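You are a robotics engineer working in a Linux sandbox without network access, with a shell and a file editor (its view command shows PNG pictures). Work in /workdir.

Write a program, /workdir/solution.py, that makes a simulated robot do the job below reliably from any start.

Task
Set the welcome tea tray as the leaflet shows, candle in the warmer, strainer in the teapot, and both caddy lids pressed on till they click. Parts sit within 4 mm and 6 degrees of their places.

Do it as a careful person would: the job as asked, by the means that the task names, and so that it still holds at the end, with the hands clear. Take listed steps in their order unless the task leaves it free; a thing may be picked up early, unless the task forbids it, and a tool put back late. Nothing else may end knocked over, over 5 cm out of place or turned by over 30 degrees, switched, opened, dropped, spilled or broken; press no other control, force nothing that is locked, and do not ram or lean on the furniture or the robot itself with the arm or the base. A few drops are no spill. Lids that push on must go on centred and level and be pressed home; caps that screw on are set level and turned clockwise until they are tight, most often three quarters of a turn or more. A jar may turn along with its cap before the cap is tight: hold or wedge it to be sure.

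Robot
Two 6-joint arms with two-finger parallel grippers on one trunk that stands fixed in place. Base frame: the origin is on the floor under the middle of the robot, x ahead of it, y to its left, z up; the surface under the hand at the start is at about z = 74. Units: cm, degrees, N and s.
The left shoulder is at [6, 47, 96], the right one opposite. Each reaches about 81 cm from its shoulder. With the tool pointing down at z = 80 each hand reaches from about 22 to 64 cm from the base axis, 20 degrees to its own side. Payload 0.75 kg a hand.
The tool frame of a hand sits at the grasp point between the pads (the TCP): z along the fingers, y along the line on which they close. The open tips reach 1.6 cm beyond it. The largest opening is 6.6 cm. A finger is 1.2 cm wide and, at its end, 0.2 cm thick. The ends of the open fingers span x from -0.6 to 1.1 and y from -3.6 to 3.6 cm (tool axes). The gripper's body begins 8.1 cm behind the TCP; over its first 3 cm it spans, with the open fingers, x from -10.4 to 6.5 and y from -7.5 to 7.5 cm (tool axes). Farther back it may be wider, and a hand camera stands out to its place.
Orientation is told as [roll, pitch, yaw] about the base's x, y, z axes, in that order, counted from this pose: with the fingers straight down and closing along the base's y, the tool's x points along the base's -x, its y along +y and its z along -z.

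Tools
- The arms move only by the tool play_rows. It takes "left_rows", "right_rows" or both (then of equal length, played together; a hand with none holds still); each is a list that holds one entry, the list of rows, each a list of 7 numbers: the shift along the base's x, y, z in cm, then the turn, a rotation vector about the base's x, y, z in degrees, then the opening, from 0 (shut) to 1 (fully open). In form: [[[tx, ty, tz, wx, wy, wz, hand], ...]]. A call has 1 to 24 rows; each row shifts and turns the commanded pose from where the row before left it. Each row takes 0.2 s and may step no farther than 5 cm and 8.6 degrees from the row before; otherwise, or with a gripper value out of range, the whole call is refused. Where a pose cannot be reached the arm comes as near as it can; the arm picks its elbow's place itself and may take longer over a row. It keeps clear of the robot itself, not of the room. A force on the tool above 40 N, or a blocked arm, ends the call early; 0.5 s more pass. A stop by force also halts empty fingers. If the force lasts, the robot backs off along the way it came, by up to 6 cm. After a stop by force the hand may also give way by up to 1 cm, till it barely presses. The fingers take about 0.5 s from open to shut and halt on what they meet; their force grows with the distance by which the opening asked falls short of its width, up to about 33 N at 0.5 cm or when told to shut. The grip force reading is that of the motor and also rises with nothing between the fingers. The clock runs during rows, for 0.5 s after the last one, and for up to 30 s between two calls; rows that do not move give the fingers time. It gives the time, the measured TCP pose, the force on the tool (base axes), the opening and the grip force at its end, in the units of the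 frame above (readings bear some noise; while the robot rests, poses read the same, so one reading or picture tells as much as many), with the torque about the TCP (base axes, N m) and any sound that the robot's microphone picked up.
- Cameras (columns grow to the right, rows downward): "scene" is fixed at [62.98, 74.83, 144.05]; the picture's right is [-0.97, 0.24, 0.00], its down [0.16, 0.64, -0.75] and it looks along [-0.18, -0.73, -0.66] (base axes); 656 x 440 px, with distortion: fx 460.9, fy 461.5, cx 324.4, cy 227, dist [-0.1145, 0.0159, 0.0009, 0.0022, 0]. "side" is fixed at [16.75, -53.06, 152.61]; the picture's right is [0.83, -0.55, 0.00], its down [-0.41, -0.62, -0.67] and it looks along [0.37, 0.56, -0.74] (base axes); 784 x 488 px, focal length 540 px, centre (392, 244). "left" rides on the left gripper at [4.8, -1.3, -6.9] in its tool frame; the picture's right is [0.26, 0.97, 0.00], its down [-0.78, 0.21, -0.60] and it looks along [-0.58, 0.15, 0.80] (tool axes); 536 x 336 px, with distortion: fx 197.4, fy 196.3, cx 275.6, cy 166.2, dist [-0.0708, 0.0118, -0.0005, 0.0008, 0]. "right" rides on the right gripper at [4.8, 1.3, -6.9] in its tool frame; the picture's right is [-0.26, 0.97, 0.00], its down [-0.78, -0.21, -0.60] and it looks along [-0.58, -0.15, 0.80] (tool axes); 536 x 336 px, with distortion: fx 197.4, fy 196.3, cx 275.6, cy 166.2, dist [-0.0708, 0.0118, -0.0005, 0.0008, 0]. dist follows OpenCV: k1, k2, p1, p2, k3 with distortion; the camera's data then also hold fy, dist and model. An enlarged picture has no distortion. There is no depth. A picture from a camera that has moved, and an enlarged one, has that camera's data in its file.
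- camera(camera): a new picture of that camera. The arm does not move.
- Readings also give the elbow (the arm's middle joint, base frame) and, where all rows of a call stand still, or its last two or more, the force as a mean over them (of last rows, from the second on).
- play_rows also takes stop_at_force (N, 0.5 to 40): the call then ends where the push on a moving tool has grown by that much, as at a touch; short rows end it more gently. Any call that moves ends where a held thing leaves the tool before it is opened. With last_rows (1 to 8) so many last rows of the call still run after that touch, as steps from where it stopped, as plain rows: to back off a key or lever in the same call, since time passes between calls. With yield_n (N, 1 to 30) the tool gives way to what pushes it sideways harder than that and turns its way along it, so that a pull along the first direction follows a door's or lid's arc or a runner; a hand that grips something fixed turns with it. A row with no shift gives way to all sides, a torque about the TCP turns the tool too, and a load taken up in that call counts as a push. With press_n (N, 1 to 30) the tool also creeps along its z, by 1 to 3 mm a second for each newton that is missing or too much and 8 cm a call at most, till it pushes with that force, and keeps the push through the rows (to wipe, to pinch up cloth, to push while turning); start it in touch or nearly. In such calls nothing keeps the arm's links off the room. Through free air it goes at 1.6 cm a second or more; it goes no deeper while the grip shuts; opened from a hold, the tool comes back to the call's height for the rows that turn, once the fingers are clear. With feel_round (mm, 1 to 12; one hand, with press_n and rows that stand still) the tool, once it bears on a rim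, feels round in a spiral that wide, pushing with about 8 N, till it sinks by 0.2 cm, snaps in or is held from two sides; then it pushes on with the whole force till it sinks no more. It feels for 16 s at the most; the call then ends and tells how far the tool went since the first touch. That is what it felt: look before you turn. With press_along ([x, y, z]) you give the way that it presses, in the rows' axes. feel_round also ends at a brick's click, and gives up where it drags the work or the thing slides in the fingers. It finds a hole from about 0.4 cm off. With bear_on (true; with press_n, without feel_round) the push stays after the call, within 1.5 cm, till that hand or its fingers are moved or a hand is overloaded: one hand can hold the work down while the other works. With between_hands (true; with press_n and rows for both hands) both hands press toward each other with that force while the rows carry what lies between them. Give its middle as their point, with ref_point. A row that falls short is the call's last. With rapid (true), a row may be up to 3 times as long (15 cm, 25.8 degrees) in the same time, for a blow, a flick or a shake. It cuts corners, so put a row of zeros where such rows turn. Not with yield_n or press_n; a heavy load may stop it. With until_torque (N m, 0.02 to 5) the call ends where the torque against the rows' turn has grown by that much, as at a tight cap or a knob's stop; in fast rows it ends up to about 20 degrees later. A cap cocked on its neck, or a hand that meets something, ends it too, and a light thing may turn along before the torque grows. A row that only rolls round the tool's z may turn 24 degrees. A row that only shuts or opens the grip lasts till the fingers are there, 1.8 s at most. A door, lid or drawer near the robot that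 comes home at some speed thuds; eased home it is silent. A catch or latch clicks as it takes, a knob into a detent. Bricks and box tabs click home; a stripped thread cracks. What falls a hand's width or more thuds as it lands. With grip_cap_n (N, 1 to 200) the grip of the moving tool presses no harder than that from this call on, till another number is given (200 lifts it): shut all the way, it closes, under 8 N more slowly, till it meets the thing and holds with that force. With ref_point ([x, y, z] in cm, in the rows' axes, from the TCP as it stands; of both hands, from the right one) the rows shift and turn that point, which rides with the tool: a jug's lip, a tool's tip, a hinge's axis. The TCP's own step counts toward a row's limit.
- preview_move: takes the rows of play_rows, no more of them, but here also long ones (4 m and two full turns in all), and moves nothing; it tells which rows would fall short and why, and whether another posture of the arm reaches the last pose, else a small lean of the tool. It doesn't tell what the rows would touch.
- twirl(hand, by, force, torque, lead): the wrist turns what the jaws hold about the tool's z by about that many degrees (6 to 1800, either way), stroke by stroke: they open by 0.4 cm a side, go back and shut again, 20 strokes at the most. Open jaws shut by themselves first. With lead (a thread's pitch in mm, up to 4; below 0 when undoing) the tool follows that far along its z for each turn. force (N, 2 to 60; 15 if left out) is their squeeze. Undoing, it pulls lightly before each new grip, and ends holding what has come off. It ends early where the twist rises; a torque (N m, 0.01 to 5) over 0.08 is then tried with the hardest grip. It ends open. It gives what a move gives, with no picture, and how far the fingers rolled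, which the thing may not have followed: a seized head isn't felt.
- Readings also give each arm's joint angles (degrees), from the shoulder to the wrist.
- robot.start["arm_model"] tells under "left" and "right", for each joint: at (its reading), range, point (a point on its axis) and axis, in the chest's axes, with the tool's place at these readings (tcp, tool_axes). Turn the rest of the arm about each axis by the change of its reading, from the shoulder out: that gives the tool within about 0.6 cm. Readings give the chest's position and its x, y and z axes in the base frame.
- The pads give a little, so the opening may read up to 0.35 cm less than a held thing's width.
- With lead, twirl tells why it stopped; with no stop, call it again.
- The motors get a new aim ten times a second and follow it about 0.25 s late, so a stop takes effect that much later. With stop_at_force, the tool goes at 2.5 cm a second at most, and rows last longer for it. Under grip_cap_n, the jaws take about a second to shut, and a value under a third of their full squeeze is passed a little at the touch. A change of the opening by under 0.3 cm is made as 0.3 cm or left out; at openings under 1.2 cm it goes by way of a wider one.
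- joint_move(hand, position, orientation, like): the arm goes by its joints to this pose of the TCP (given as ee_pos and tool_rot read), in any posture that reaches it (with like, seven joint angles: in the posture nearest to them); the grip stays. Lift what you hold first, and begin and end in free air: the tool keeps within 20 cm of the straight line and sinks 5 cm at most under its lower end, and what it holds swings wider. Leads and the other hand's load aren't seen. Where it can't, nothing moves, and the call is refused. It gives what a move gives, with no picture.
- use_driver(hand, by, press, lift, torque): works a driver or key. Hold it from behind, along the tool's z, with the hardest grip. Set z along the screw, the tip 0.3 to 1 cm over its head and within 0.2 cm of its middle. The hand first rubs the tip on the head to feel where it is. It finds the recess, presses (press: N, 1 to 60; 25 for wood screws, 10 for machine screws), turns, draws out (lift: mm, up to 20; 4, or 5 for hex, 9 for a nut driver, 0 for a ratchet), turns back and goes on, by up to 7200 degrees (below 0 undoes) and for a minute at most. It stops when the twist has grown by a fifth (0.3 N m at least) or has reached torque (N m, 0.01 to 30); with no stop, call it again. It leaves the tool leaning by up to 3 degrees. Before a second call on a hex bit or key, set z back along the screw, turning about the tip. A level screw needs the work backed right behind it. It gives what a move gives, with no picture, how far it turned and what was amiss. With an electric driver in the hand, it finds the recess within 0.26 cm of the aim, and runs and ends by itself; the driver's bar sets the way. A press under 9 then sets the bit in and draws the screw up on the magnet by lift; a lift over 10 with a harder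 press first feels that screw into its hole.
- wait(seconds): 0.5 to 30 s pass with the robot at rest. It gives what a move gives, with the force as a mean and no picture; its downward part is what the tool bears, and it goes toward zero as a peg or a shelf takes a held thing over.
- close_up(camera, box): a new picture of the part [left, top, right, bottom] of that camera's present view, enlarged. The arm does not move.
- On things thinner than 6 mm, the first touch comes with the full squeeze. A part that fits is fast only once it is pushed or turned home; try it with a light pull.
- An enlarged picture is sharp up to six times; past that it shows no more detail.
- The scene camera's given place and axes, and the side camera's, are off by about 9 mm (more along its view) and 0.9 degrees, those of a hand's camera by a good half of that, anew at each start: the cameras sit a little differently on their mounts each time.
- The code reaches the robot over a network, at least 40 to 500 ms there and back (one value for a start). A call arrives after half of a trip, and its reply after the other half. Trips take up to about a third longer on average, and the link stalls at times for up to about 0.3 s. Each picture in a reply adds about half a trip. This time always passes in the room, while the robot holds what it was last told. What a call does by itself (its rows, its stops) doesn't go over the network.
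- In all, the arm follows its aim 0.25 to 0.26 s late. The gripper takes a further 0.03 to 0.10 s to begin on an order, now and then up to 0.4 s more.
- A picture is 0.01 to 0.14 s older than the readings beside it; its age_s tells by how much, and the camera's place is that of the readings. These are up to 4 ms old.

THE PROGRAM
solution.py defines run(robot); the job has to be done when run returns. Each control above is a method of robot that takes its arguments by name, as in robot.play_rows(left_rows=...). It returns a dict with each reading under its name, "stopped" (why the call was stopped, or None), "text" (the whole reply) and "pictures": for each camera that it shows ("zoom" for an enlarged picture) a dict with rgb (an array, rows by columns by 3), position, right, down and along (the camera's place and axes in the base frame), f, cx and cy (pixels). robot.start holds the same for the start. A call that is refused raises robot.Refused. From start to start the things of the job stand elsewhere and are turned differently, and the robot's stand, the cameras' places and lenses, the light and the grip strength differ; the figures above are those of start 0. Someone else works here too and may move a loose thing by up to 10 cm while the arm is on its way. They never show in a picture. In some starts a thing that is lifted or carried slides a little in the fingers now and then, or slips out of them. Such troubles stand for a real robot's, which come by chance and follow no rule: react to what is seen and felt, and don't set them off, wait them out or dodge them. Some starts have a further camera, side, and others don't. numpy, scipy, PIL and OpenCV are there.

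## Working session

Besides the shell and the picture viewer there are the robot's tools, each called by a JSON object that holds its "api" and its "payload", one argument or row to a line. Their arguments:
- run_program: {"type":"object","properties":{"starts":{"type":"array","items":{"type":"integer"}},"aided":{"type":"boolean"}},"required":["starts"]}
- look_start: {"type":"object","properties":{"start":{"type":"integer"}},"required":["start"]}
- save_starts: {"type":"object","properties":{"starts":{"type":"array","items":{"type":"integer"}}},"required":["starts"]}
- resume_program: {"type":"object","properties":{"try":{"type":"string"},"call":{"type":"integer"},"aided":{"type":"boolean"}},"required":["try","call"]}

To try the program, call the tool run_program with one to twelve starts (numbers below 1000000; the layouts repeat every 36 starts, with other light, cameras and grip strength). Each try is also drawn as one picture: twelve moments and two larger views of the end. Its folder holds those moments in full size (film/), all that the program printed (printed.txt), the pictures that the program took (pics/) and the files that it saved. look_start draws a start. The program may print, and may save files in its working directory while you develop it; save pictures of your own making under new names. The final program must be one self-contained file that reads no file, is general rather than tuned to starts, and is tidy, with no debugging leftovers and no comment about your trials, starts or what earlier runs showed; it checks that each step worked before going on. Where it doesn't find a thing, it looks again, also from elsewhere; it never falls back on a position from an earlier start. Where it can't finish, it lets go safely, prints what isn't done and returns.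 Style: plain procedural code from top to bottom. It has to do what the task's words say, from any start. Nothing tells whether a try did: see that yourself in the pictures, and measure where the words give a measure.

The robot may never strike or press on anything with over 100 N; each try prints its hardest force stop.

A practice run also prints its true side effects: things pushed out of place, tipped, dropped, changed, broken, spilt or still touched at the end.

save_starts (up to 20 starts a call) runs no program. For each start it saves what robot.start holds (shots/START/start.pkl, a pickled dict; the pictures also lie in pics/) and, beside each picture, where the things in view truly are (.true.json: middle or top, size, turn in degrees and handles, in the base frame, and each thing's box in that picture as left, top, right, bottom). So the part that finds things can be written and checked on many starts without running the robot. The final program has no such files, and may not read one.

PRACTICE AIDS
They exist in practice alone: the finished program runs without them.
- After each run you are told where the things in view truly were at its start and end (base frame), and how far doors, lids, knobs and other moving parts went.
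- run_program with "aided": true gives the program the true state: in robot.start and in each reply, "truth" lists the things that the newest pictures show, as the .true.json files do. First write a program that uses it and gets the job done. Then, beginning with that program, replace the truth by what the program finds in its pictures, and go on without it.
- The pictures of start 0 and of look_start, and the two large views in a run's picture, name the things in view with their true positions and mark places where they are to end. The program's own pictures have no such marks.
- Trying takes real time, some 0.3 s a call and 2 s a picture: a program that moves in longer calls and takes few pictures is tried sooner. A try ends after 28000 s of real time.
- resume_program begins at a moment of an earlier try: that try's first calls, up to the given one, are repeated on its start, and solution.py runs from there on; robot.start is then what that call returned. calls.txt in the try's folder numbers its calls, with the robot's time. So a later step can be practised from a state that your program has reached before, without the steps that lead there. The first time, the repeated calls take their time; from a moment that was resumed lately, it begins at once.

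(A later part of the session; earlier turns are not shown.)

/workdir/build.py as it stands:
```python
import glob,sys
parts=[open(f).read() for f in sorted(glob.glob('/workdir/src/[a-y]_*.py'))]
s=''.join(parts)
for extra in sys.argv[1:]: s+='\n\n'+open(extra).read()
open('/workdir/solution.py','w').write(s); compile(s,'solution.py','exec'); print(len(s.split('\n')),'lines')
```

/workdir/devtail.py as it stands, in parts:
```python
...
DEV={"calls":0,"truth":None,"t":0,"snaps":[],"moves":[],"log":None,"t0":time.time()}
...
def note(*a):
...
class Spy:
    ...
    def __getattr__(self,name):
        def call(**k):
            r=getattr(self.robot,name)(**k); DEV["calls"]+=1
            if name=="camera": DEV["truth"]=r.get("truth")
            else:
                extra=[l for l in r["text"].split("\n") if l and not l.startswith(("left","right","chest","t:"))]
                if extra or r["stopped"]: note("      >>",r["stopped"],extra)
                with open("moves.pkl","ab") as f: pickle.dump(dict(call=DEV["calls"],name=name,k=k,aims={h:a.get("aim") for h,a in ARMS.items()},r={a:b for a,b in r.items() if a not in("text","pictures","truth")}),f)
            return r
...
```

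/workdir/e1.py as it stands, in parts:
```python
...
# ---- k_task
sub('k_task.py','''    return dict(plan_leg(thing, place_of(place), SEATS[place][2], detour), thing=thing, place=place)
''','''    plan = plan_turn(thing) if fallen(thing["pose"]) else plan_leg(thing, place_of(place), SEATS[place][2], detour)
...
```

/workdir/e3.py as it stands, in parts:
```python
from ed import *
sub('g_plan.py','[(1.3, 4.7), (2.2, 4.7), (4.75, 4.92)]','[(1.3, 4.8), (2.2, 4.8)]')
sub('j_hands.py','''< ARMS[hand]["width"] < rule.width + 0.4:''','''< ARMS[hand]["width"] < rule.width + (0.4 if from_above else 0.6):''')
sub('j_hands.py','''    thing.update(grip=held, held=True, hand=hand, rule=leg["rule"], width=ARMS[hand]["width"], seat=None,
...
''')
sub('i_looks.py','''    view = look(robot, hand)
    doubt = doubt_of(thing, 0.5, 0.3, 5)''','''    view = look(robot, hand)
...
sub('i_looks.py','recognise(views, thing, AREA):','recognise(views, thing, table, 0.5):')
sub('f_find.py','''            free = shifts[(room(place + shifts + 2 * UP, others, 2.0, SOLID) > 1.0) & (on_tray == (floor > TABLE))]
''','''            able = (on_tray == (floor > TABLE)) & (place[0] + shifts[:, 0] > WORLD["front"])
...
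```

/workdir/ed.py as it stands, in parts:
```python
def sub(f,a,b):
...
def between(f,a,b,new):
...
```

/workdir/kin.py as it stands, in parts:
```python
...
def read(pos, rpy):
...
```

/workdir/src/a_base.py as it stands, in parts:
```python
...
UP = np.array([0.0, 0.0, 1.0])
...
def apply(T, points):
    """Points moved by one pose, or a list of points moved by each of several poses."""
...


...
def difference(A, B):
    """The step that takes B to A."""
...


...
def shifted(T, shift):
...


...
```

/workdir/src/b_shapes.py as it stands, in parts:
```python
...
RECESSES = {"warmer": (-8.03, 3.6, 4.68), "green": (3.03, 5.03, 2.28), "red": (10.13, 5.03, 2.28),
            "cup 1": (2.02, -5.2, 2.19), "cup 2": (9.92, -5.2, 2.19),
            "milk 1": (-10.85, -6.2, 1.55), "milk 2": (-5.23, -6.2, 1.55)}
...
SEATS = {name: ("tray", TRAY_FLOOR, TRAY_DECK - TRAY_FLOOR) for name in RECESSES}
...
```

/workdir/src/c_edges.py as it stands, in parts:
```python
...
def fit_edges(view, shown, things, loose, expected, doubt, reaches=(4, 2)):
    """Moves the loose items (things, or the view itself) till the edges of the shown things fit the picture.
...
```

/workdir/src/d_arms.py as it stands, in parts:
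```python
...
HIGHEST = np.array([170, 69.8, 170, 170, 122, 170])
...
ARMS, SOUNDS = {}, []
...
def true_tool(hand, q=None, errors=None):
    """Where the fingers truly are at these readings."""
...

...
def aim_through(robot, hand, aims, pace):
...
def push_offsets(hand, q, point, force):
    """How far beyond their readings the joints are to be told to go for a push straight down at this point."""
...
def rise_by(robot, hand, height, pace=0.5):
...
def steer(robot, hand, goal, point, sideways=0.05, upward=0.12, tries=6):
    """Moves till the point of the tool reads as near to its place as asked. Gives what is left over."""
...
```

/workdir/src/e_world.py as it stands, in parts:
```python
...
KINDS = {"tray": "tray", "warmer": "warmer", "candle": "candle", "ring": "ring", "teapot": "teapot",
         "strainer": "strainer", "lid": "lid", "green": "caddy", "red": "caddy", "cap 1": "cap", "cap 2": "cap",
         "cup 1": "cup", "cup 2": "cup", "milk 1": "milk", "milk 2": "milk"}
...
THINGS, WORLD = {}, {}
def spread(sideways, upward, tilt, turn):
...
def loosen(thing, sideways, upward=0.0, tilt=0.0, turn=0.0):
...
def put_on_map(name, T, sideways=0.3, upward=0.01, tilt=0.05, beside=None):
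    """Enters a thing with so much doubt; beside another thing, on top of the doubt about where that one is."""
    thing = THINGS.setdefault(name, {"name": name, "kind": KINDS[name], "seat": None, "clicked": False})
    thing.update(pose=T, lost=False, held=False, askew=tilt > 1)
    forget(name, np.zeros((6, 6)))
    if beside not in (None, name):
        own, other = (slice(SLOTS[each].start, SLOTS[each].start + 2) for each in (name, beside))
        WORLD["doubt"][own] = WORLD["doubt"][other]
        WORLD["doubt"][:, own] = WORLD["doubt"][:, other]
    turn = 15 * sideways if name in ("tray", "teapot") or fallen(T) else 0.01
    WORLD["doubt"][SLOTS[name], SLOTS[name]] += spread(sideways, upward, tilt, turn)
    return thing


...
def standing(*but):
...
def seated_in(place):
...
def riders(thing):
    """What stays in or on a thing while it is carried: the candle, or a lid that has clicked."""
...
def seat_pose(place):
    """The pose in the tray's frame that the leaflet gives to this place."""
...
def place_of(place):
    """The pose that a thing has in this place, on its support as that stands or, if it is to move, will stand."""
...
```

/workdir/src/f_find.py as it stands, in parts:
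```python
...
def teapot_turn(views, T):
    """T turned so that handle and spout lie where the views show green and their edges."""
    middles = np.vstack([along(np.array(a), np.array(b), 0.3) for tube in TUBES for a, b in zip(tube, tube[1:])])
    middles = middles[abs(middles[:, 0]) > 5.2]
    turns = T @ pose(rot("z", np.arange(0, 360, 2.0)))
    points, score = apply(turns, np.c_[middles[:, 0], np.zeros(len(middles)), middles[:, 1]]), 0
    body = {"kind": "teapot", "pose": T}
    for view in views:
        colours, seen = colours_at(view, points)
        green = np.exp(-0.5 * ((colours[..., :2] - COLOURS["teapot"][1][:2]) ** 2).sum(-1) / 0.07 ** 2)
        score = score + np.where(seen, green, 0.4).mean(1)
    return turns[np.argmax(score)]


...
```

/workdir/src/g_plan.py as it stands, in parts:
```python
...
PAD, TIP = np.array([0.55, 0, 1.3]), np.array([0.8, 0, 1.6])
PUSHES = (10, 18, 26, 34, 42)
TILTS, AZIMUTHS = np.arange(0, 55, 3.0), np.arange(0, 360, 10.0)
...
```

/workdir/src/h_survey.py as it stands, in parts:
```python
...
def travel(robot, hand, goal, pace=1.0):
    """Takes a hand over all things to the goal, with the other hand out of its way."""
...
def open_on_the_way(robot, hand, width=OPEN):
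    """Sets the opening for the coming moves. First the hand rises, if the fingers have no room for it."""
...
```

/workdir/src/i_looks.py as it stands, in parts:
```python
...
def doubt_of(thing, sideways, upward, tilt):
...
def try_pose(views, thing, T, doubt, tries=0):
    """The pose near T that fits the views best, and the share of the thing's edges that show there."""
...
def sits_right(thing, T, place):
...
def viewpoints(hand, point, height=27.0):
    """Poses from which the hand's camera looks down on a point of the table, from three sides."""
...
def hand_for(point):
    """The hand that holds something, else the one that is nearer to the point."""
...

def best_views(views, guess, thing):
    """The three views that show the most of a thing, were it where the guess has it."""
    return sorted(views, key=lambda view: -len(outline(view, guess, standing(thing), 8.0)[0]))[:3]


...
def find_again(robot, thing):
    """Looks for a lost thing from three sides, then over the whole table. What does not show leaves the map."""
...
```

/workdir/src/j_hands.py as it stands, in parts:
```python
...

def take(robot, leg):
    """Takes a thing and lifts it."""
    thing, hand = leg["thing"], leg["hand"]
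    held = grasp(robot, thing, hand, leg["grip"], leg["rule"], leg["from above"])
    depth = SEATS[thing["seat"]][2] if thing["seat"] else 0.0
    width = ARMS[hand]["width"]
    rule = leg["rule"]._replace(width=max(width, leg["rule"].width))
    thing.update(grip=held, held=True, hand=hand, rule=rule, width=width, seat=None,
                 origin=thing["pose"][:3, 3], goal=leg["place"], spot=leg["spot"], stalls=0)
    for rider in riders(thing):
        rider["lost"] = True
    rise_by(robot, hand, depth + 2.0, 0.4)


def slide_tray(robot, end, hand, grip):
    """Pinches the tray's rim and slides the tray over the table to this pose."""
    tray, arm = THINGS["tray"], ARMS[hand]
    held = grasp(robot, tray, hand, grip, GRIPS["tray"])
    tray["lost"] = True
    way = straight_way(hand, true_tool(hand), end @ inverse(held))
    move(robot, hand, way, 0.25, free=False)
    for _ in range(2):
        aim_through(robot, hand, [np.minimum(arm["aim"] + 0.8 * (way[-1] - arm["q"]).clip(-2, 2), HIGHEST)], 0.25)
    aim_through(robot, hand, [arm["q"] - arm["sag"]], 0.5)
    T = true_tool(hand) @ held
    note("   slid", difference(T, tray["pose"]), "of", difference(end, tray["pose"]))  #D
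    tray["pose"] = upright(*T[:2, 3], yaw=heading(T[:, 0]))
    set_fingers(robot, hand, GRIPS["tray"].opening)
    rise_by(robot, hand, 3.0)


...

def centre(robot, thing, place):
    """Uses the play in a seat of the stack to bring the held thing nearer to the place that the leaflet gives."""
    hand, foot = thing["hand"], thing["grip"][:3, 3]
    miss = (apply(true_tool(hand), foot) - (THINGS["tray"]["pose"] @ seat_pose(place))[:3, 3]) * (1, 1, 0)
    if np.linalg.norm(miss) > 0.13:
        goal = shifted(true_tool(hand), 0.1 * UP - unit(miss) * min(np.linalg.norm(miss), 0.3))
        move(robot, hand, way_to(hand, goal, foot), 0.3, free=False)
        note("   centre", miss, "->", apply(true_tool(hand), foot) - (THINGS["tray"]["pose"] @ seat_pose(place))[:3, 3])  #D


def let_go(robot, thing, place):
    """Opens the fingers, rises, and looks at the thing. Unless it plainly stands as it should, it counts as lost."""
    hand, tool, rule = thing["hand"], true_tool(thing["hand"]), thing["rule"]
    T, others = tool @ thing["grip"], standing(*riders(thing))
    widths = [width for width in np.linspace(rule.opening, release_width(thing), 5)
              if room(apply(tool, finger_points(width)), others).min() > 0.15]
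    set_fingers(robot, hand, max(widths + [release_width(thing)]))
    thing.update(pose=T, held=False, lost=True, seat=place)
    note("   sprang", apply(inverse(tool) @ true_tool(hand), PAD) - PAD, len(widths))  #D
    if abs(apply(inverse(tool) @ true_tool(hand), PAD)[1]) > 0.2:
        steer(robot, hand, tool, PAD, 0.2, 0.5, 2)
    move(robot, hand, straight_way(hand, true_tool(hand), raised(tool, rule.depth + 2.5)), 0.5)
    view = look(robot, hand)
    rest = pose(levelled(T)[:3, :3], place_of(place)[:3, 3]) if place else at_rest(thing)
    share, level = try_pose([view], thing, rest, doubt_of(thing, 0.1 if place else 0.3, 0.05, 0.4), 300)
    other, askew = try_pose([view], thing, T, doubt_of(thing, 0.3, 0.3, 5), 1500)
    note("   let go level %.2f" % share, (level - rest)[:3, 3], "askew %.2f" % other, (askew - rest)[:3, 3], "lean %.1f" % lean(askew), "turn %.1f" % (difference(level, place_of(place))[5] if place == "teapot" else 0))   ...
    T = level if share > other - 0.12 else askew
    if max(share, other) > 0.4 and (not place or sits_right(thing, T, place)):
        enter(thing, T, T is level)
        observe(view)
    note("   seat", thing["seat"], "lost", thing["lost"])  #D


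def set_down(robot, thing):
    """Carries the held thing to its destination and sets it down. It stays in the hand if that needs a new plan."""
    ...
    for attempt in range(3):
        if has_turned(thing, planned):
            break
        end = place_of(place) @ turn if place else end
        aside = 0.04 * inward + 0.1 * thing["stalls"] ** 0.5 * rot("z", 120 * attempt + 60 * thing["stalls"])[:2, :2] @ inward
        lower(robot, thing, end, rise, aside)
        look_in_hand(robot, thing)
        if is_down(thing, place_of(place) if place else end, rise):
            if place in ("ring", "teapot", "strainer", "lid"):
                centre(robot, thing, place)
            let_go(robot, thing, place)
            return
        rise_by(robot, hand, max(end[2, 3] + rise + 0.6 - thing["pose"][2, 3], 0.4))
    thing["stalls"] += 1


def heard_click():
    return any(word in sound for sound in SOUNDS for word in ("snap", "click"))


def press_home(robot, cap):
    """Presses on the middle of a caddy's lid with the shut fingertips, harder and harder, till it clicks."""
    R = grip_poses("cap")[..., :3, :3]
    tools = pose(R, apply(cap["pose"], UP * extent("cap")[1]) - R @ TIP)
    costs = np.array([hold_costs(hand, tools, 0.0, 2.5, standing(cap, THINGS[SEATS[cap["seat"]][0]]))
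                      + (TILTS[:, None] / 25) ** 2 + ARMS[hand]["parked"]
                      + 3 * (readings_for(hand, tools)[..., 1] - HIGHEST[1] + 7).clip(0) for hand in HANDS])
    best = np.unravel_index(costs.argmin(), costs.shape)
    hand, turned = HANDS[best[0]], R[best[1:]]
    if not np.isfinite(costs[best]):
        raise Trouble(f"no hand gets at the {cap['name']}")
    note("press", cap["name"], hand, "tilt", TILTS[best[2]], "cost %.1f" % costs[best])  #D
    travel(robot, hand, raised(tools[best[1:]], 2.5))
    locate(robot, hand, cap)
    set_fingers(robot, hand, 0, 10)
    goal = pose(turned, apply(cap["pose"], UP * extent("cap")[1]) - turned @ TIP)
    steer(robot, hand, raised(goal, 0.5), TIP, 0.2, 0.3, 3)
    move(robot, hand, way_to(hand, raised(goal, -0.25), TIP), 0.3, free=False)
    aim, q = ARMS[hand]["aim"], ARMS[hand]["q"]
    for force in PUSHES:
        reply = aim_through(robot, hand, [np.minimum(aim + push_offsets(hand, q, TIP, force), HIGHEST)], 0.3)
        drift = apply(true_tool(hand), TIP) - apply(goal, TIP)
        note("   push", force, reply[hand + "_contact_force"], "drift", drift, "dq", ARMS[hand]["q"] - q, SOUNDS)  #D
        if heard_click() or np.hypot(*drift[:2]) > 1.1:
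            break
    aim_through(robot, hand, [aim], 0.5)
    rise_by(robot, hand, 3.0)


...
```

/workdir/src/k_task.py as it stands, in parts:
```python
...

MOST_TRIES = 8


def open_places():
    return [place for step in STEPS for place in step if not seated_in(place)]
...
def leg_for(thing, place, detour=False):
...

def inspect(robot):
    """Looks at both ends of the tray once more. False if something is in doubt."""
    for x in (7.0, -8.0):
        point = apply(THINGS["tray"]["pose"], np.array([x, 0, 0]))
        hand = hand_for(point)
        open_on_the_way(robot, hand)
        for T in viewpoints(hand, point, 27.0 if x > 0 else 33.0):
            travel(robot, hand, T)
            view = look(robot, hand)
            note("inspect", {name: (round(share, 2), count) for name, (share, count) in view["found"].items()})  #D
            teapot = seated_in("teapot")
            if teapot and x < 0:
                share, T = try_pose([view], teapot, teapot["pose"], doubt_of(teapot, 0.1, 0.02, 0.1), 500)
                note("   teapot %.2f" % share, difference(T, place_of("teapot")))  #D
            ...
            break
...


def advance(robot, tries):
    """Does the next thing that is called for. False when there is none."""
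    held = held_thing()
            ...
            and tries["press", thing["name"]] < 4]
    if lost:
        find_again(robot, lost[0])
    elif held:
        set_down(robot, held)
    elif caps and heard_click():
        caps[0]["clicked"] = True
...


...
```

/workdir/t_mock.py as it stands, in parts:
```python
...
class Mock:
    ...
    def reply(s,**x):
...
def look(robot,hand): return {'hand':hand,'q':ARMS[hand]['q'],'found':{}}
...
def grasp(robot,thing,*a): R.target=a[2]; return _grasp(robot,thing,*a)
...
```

```bash
cd /workdir && cat ed.py && python3 - <<'E'
from ed import *
# looking down on a point, and on the stack
sub('i_looks.py','''def best_views(views, guess, thing):''','''def look_down(robot, point, height):
    """Looks at a point from above with the nearer hand. None if no pose for it is free."""
    hand = hand_for(point)
    open_on_the_way(robot, hand)
    T = next(viewpoints(hand, point, height), None)
    if T is None:
        return None
    travel(robot, hand, T)
    return look(robot, hand)


def off_centre(robot, top):
    """Looks down on the stack. Gives the level step from the place in the leaflet to the thing at its top."""
    tray = THINGS["tray"]
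    for place in ("teapot", "strainer", "lid"):
        if seated_in(place):
            loosen(seated_in(place), 0.15)
    view = look_down(robot, apply(tray["pose"], np.array([RECESSES["warmer"][0], 0, 0])), 33.0)
    if view is None or tray["lost"] or top["lost"]:
        return np.zeros(3)
    note("   top view filter", (top["pose"] - tray["pose"] @ seat_pose(top["seat"]))[:3, 3], view["found"].get("tray"))  #D
    fit_edges(view, [tray], standing(), [view], [view["pose"]], spread(0.15, 0.15, 0.3, 0.3), (3, 2, 2))
    share, T = try_pose([view], top, top["pose"], doubt_of(top, 0.2, 0.03, 0.1), 300)
    note("   top view fresh ", (T - tray["pose"] @ seat_pose(top["seat"]))[:3, 3], "%.2f" % share)  #D
    return (T - tray["pose"] @ seat_pose(top["seat"]))[:3, 3] * (1, 1, 0) * (share > 0.5)


def best_views(views, guess, thing):''')
between('j_hands.py','def take(robot, leg):','def slide_tray','''def take_hold(robot, leg):
    thing, hand = leg["thing"], leg["hand"]
    held = grasp(robot, thing, hand, leg["grip"], leg["rule"], leg["from above"])
    width = ARMS[hand]["width"]
    rule = leg["rule"]._replace(width=max(width, leg["rule"].width))
    thing.update(grip=held, held=True, hand=hand, rule=rule, width=width, seat=None, centred=False,
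                 origin=thing["pose"][:3, 3], goal=leg["place"], spot=leg["spot"], stalls=0)
    for rider in riders(thing):
        rider["lost"] = True


def take(robot, leg):
    """Takes a thing and lifts it clear of its seat."""
    seat = leg["thing"]["seat"]
    take_hold(robot, leg)
    rise_by(robot, leg["hand"], (SEATS[seat][2] if seat else 0.0) + 2.0, 0.4)


''')
between('j_hands.py','def centre(robot, thing, place):','def let_go','')
sub('j_hands.py','''            if place in ("ring", "teapot", "strainer", "lid"):
                centre(robot, thing, place)
''','')
sub('j_hands.py','''def heard_click():''','''def shift_in_seat(robot, leg, step):
    """Takes the weight of a seated thing and shifts it by a small level step, within the play of its seat."""
    thing, hand = leg["thing"], leg["hand"]
    take_hold(robot, leg)
    foot = thing["grip"][:3, 3]
    goal = shifted(true_tool(hand), thing["origin"] + step + 0.2 * UP - apply(true_tool(hand), foot))
    miss = steer(robot, hand, goal, foot, 0.08, 0.15, 4)
    note("   shift", step, "miss", miss)  #D
    let_go(robot, thing, leg["place"])


def heard_click():''')
sub('j_hands.py','''        reply = aim_through(robot, hand, [np.minimum(aim + push_offsets(hand, q, TIP, force), HIGHEST)], 0.3)
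''','''        aim_through(robot, hand, [np.minimum(aim + push_offsets(hand, q, TIP, force), HIGHEST)], 0.3)
''')
sub('j_hands.py','''note("   push", force, reply[hand + "_contact_force"], "drift"''','''note("   push", force, DEV["last"][hand + "_contact_force"], "drift"''')
sub('g_plan.py','PUSHES = (10, 18, 26, 34, 42)','PUSHES = (10, 18, 25, 31, 37, 43)')
between('k_task.py','def inspect(robot):','def advance','''def centre_stack(robot, top):
    """The play of the seats adds up in the stack: shifts its top back toward the leaflet's place, if need be."""
    miss = off_centre(robot, top)
    top["centred"] = np.linalg.norm(miss) < OFF_CENTRE[top["seat"]]
    if not top["centred"]:
        leg = leg_for(top, top["seat"])
        if np.isfinite(leg["cost"]):
            shift_in_seat(robot, leg, -miss)


def inspect(robot):
    """Looks at both ends of the tray once more. False if something is in doubt."""
    look_down(robot, apply(THINGS["tray"]["pose"], np.array([7.0, 0, 0])), 27.0)
    view, teapot = look_down(robot, apply(THINGS["tray"]["pose"], np.array([-8.0, 0, 0])), 33.0), seated_in("teapot")
    if view and teapot:
        share, T = try_pose([view], teapot, teapot["pose"], doubt_of(teapot, 0.1, 0.02, 0.1), 500)
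        note("inspect", {name: (round(share, 2), count) for name, (share, count) in view["found"].items()})  #D
        note("   teapot %.2f" % share, difference(T, place_of("teapot")))  #D
        teapot["lost"] |= share > 0.5 and not sits_right(teapot, T, "teapot")
    return not any(thing["lost"] for thing in THINGS.values())


''')
sub('k_task.py','''MOST_TRIES = 8
''','''MOST_TRIES = 8
# How far from its place in the leaflet the top of the stack may be left.
OFF_CENTRE = {"strainer": 0.23, "lid": 0.29}
''')
sub('k_task.py','''    if lost:
        find_again(robot, lost[0])
    elif held:
        set_down(robot, held)
''','''    top = seated_in("lid") or seated_in("strainer")
    if lost:
        find_again(robot, lost[0])
    elif held:
        set_down(robot, held)
    elif top and not top["centred"] and tries["centre", top["name"]] < 3:
        tries["centre", top["name"]] += 1
        centre_stack(robot, top)
''')
sub('f_find.py','''    body = {"kind": "teapot", "pose": T}
''','')
s=open('devtail.py').read()
s=s.replace('''DEV["calls"]+=1\n''','''DEV["calls"]+=1; DEV["last"]=r\n''')
open('devtail.py','w').write(s)
E
grep -n "def take\b\|def take(\|def slide_tray\|def let_go\|def advance\|def has_turned" -A1 src/*.py | head -30; cat t_mock.py | head -80
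```

```text
def sub(f,a,b):
    s=open('/workdir/src/'+f).read(); assert s.count(a)==1,(f,a,s.count(a)); open('/workdir/src/'+f,'w').write(s.replace(a,b))
def between(f,a,b,new):
    s=open('/workdir/src/'+f).read(); i=s.index(a); j=s.index(b,i) if b else len(s); open('/workdir/src/'+f,'w').write(s[:i]+new+s[j:])
src/j_hands.py:43:def take(robot, leg):
src/j_hands.py-44-    """Takes a thing and lifts it clear of its seat."""
--
src/j_hands.py:50:def slide_tray(robot, end, hand, grip):
src/j_hands.py-51-    """Pinches the tray's rim and slides the tray over the table to this pose."""
--
src/j_hands.py:114:def has_turned(thing, grip):
src/j_hands.py-115-    """Whether the held thing has swung in the fingers, so that the hand needs room elsewhere."""
--
src/j_hands.py:119:def let_go(robot, thing, place):
src/j_hands.py-120-    """Opens the fingers, rises, and looks at the thing. Unless it plainly stands as it should, it counts as lost."""
--
src/k_task.py:171:def advance(robot, tries):
src/k_task.py-172-    """Does the next thing that is called for. False when there is none."""
# kinematic mock: runs the whole control flow without pictures
from dev import *
import dev,copy
from t_job import setup
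D=vars(dev)
class Mock:
    class Refused(Exception): pass
    def __init__(s): s.cmd={}; s.w={h:6.6 for h in HANDS}; s.n=0; s.t=0; s.q={}
    def reply(s,**x):
        r={'stopped':None,'text':''}; s.n+=1
        for h in s.cmd:
            aim=joint_angles(h,s.cmd[h])+SAG
            s.q[h]=np.clip(s.q.get(h,aim),aim-STICK,aim+STICK); q=s.q[h]; T=arm_poses(h,q)[1]
            r.update({h+'_ee_pos':T[:3,3].tolist(),h+'_tool_rot':Rotation.from_matrix(T[:3,:3]@DOWN).as_euler('xyz',degrees=True).tolist(),h+'_width':s.w[h],h+'_joint angles':np.insert(q,2,0).tolist(),h+'_contact_force':[0,0,0]})
        r.update(x); return r
    def joint_move(s,hand,position,orientation,like):
        s.cmd[hand]=pose(Rotation.from_euler('xyz',orientation,degrees=True).as_matrix()@DOWN,position); return s.reply()
    def wait(s,seconds): return s.reply()
    def play_rows(s,**k):
        import inspect as I
        for h in HANDS:
            if h+'_rows' in k:
                rows=k[h+'_rows'][0]; assert len(rows)<=24
                for r in rows:
                    assert np.linalg.norm(r[:3])<=5 and np.linalg.norm(r[3:6])<=8.6,r
                    s.cmd[h]=nudged(s.cmd[h],np.array(r[:6]))
                s.t+=.5+.2*len(rows)
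                s.w[h]=max(rows[-1][6]*6.6,s.target.width-.1 if s.target and rows[-1][6]==0 else 0)
        if any(f.function=='press_home' for f in I.stack()[:4]) and I.stack()[2].function=='aim_through' and I.stack()[3].function=='press_home': return s.reply(heard='snap')
        return s.reply()
R=Mock(); R.target=None
def survey(robot):
    keep={h:dict(a) for h,a in ARMS.items()}; setup(S); ARMS.update(keep)
    for h in HANDS: ARMS[h]['mount']=pose(np.array([[.26,.97,0],[-.78,.21,-.6],[-.58,.15,.8]]).T,(4.8,-1.3,-6.9))
    return True
def look(robot,hand): return {'hand':hand,'q':ARMS[hand]['q'],'found':{}}
_grasp=D['grasp']
def grasp(robot,thing,*a): R.target=a[2]; return _grasp(robot,thing,*a)
def recognise_tray(view): THINGS['tray']['lost']=False; return True
_way=D['way_over']; W=[]
def way_over(hand,goal):
    w=_way(hand,goal); q=np.array([ARMS[hand]['q']]+list(w)); T=true_tool(hand,q); t=held_thing()
    fine=true_tool(hand,np.vstack([np.linspace(a,b,4) for a,b in zip(q,q[1:])]))
    g=np.minimum(room(apply(fine,carried_points(hand)),standing()).min(1),body_room(hand,fine,standing()))
    W.append((t['name'] if t else None,(T@t['grip'])[:,:3,3] if t else T[:,:3,3],g[4:-4].min() if len(g)>8 else 9,abs(np.diff(q,axis=0)).max(),q[:,2].min(),np.linalg.norm(difference(T[-1],goal)[:3])))
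    return w
D.update(is_hidden=lambda v,t:False,survey=survey,look=look,observe=lambda v,*a:{},try_pose=lambda v,t,T,d,n=0:(.8,T),grasp=grasp,recognise_tray=recognise_tray,way_over=way_over)
for S in map(int,sys.argv[1:]):
    LOG.clear(); R.__init__(); t0=time.process_time(); D['run'](R); print(S,R.n,'calls %.0f s'%R.t,'cpu %.0f'%(time.process_time()-t0),[l for l in LOG if 'TROUBLE' in l or 'press' in l or 'END' in l])
    if len(sys.argv)==2:
        for n,P,g,dq,el,e in W:
            if n or g<1.5 or dq>12 or e>.2: print(n,'gap %.1f dq %.0f elbow %.0f miss %.1f'%(g,dq,el,e),' '.join('%.0f'%(z-74) for z in P[:,2]))
    print('   min gap held %.1f empty %.1f'%(min(w[2] for w in W if w[0]),min(w[2] for w in W if not w[0])),'dq %.0f'%max(w[3] for w in W),'mean height %.1f'%np.mean([w[1][:,2].mean()-74 for w in W if w[0]])); W.clear()
```

```bash
cd /workdir && export OMP_NUM_THREADS=1 OPENBLAS_NUM_THREADS=1 && python3 - <<'E'
from ed import *
sub('e_world.py','''    thing = THINGS.setdefault(name, {"name": name, "kind": KINDS[name], "seat": None, "clicked": False})
''','''    thing = THINGS.setdefault(name, dict(name=name, kind=KINDS[name], seat=None, clicked=False, centred=False))
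''')
s=open('t_mock.py').read()
s=s.replace("D.update(is_hidden","D.update(DEV={'last':{'left_contact_force':0,'right_contact_force':0}},fit_edges=lambda *a:0,is_hidden")
s=s.replace("for S in map","OFF_CENTRE.update(strainer=-1,lid=-1)\nfor S in map")
open('t_mock.py','w').write(s)
E
python3 t_mock.py 11 19 22 25 2>&1 | cut -c1-400
echo 'OFF_CENTRE.update(strainer=0.12, lid=0.16)' > x_low.py; python3 build.py devtail.py x_low.py
```

```text
Traceback (most recent call last):
  File "/workdir/t_mock.py", line 50, in <module>
    LOG.clear(); R.__init__(); t0=time.process_time(); D['run'](R); print(S,R.n,'calls %.0f s'%R.t,'cpu %.0f'%(time.process_time()-t0),[l for l in LOG if 'TROUBLE' in l or 'press' in l or 'END' in l])
                                                       ~~~~~~~~^^^
  File "/workdir/src/k_task.py", line 228, in run
    elif not advance(robot, tries) or held_thing() and held_thing()["stalls"] > 6:
             ~~~~~~~^^^^^^^^^^^^^^
  File "/workdir/src/k_task.py", line 184, in advance
    centre_stack(robot, top)
    ~~~~~~~~~~~~^^^^^^^^^^^^
  File "/workdir/src/k_task.py", line 151, in centre_stack
    miss = off_centre(robot, top)
  File "/workdir/src/i_looks.py", line 140, in off_centre
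    fit_edges(view, [tray], standing(), [view], [view["pose"]], spread(0.15, 0.15, 0.3, 0.3), (3, 2, 2))
                                                 ~~~~^^^^^^^^
KeyError: 'pose'
2350 lines
```

```bash
cd /workdir && export OMP_NUM_THREADS=1 OPENBLAS_NUM_THREADS=1 && sed -i "s/return {'hand':hand,'q':ARMS\[hand\]\['q'\],'found':{}}/return {'hand':hand,'q':ARMS[hand]['q'],'found':{},'pose':None}/" t_mock.py && python3 t_mock.py 11 19 22 25 2>&1 | cut -c1-400
```

```text
The tray is set.
11 261 calls 442 s cpu 11 ['[press cap 2 right tilt 45.0 cost 4.4]', '[press cap 1 right tilt 30.0 cost 2.7]', '[END []]']
   min gap held 0.9 empty 1.6 dq 8 mean height 5.7
The tray is set.
19 294 calls 523 s cpu 26 ['[press cap 1 right tilt 27.0 cost 2.4]', '[press cap 2 left tilt 21.0 cost 2.7]', '[END []]']
   min gap held 1.8 empty 2.1 dq 13 mean height 5.8
The tray is set.
22 265 calls 460 s cpu 11 ['[press cap 1 right tilt 39.0 cost 3.5]', '[press cap 2 right tilt 24.0 cost 2.0]', '[END []]']
   min gap held 0.8 empty 1.9 dq 9 mean height 5.4
The tray is set.
25 257 calls 439 s cpu 9 ['[press cap 1 right tilt 27.0 cost 2.2]', '[press cap 2 right tilt 18.0 cost 1.5]', '[END []]']
   min gap held 1.0 empty 1.9 dq 8 mean height 5.8
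```

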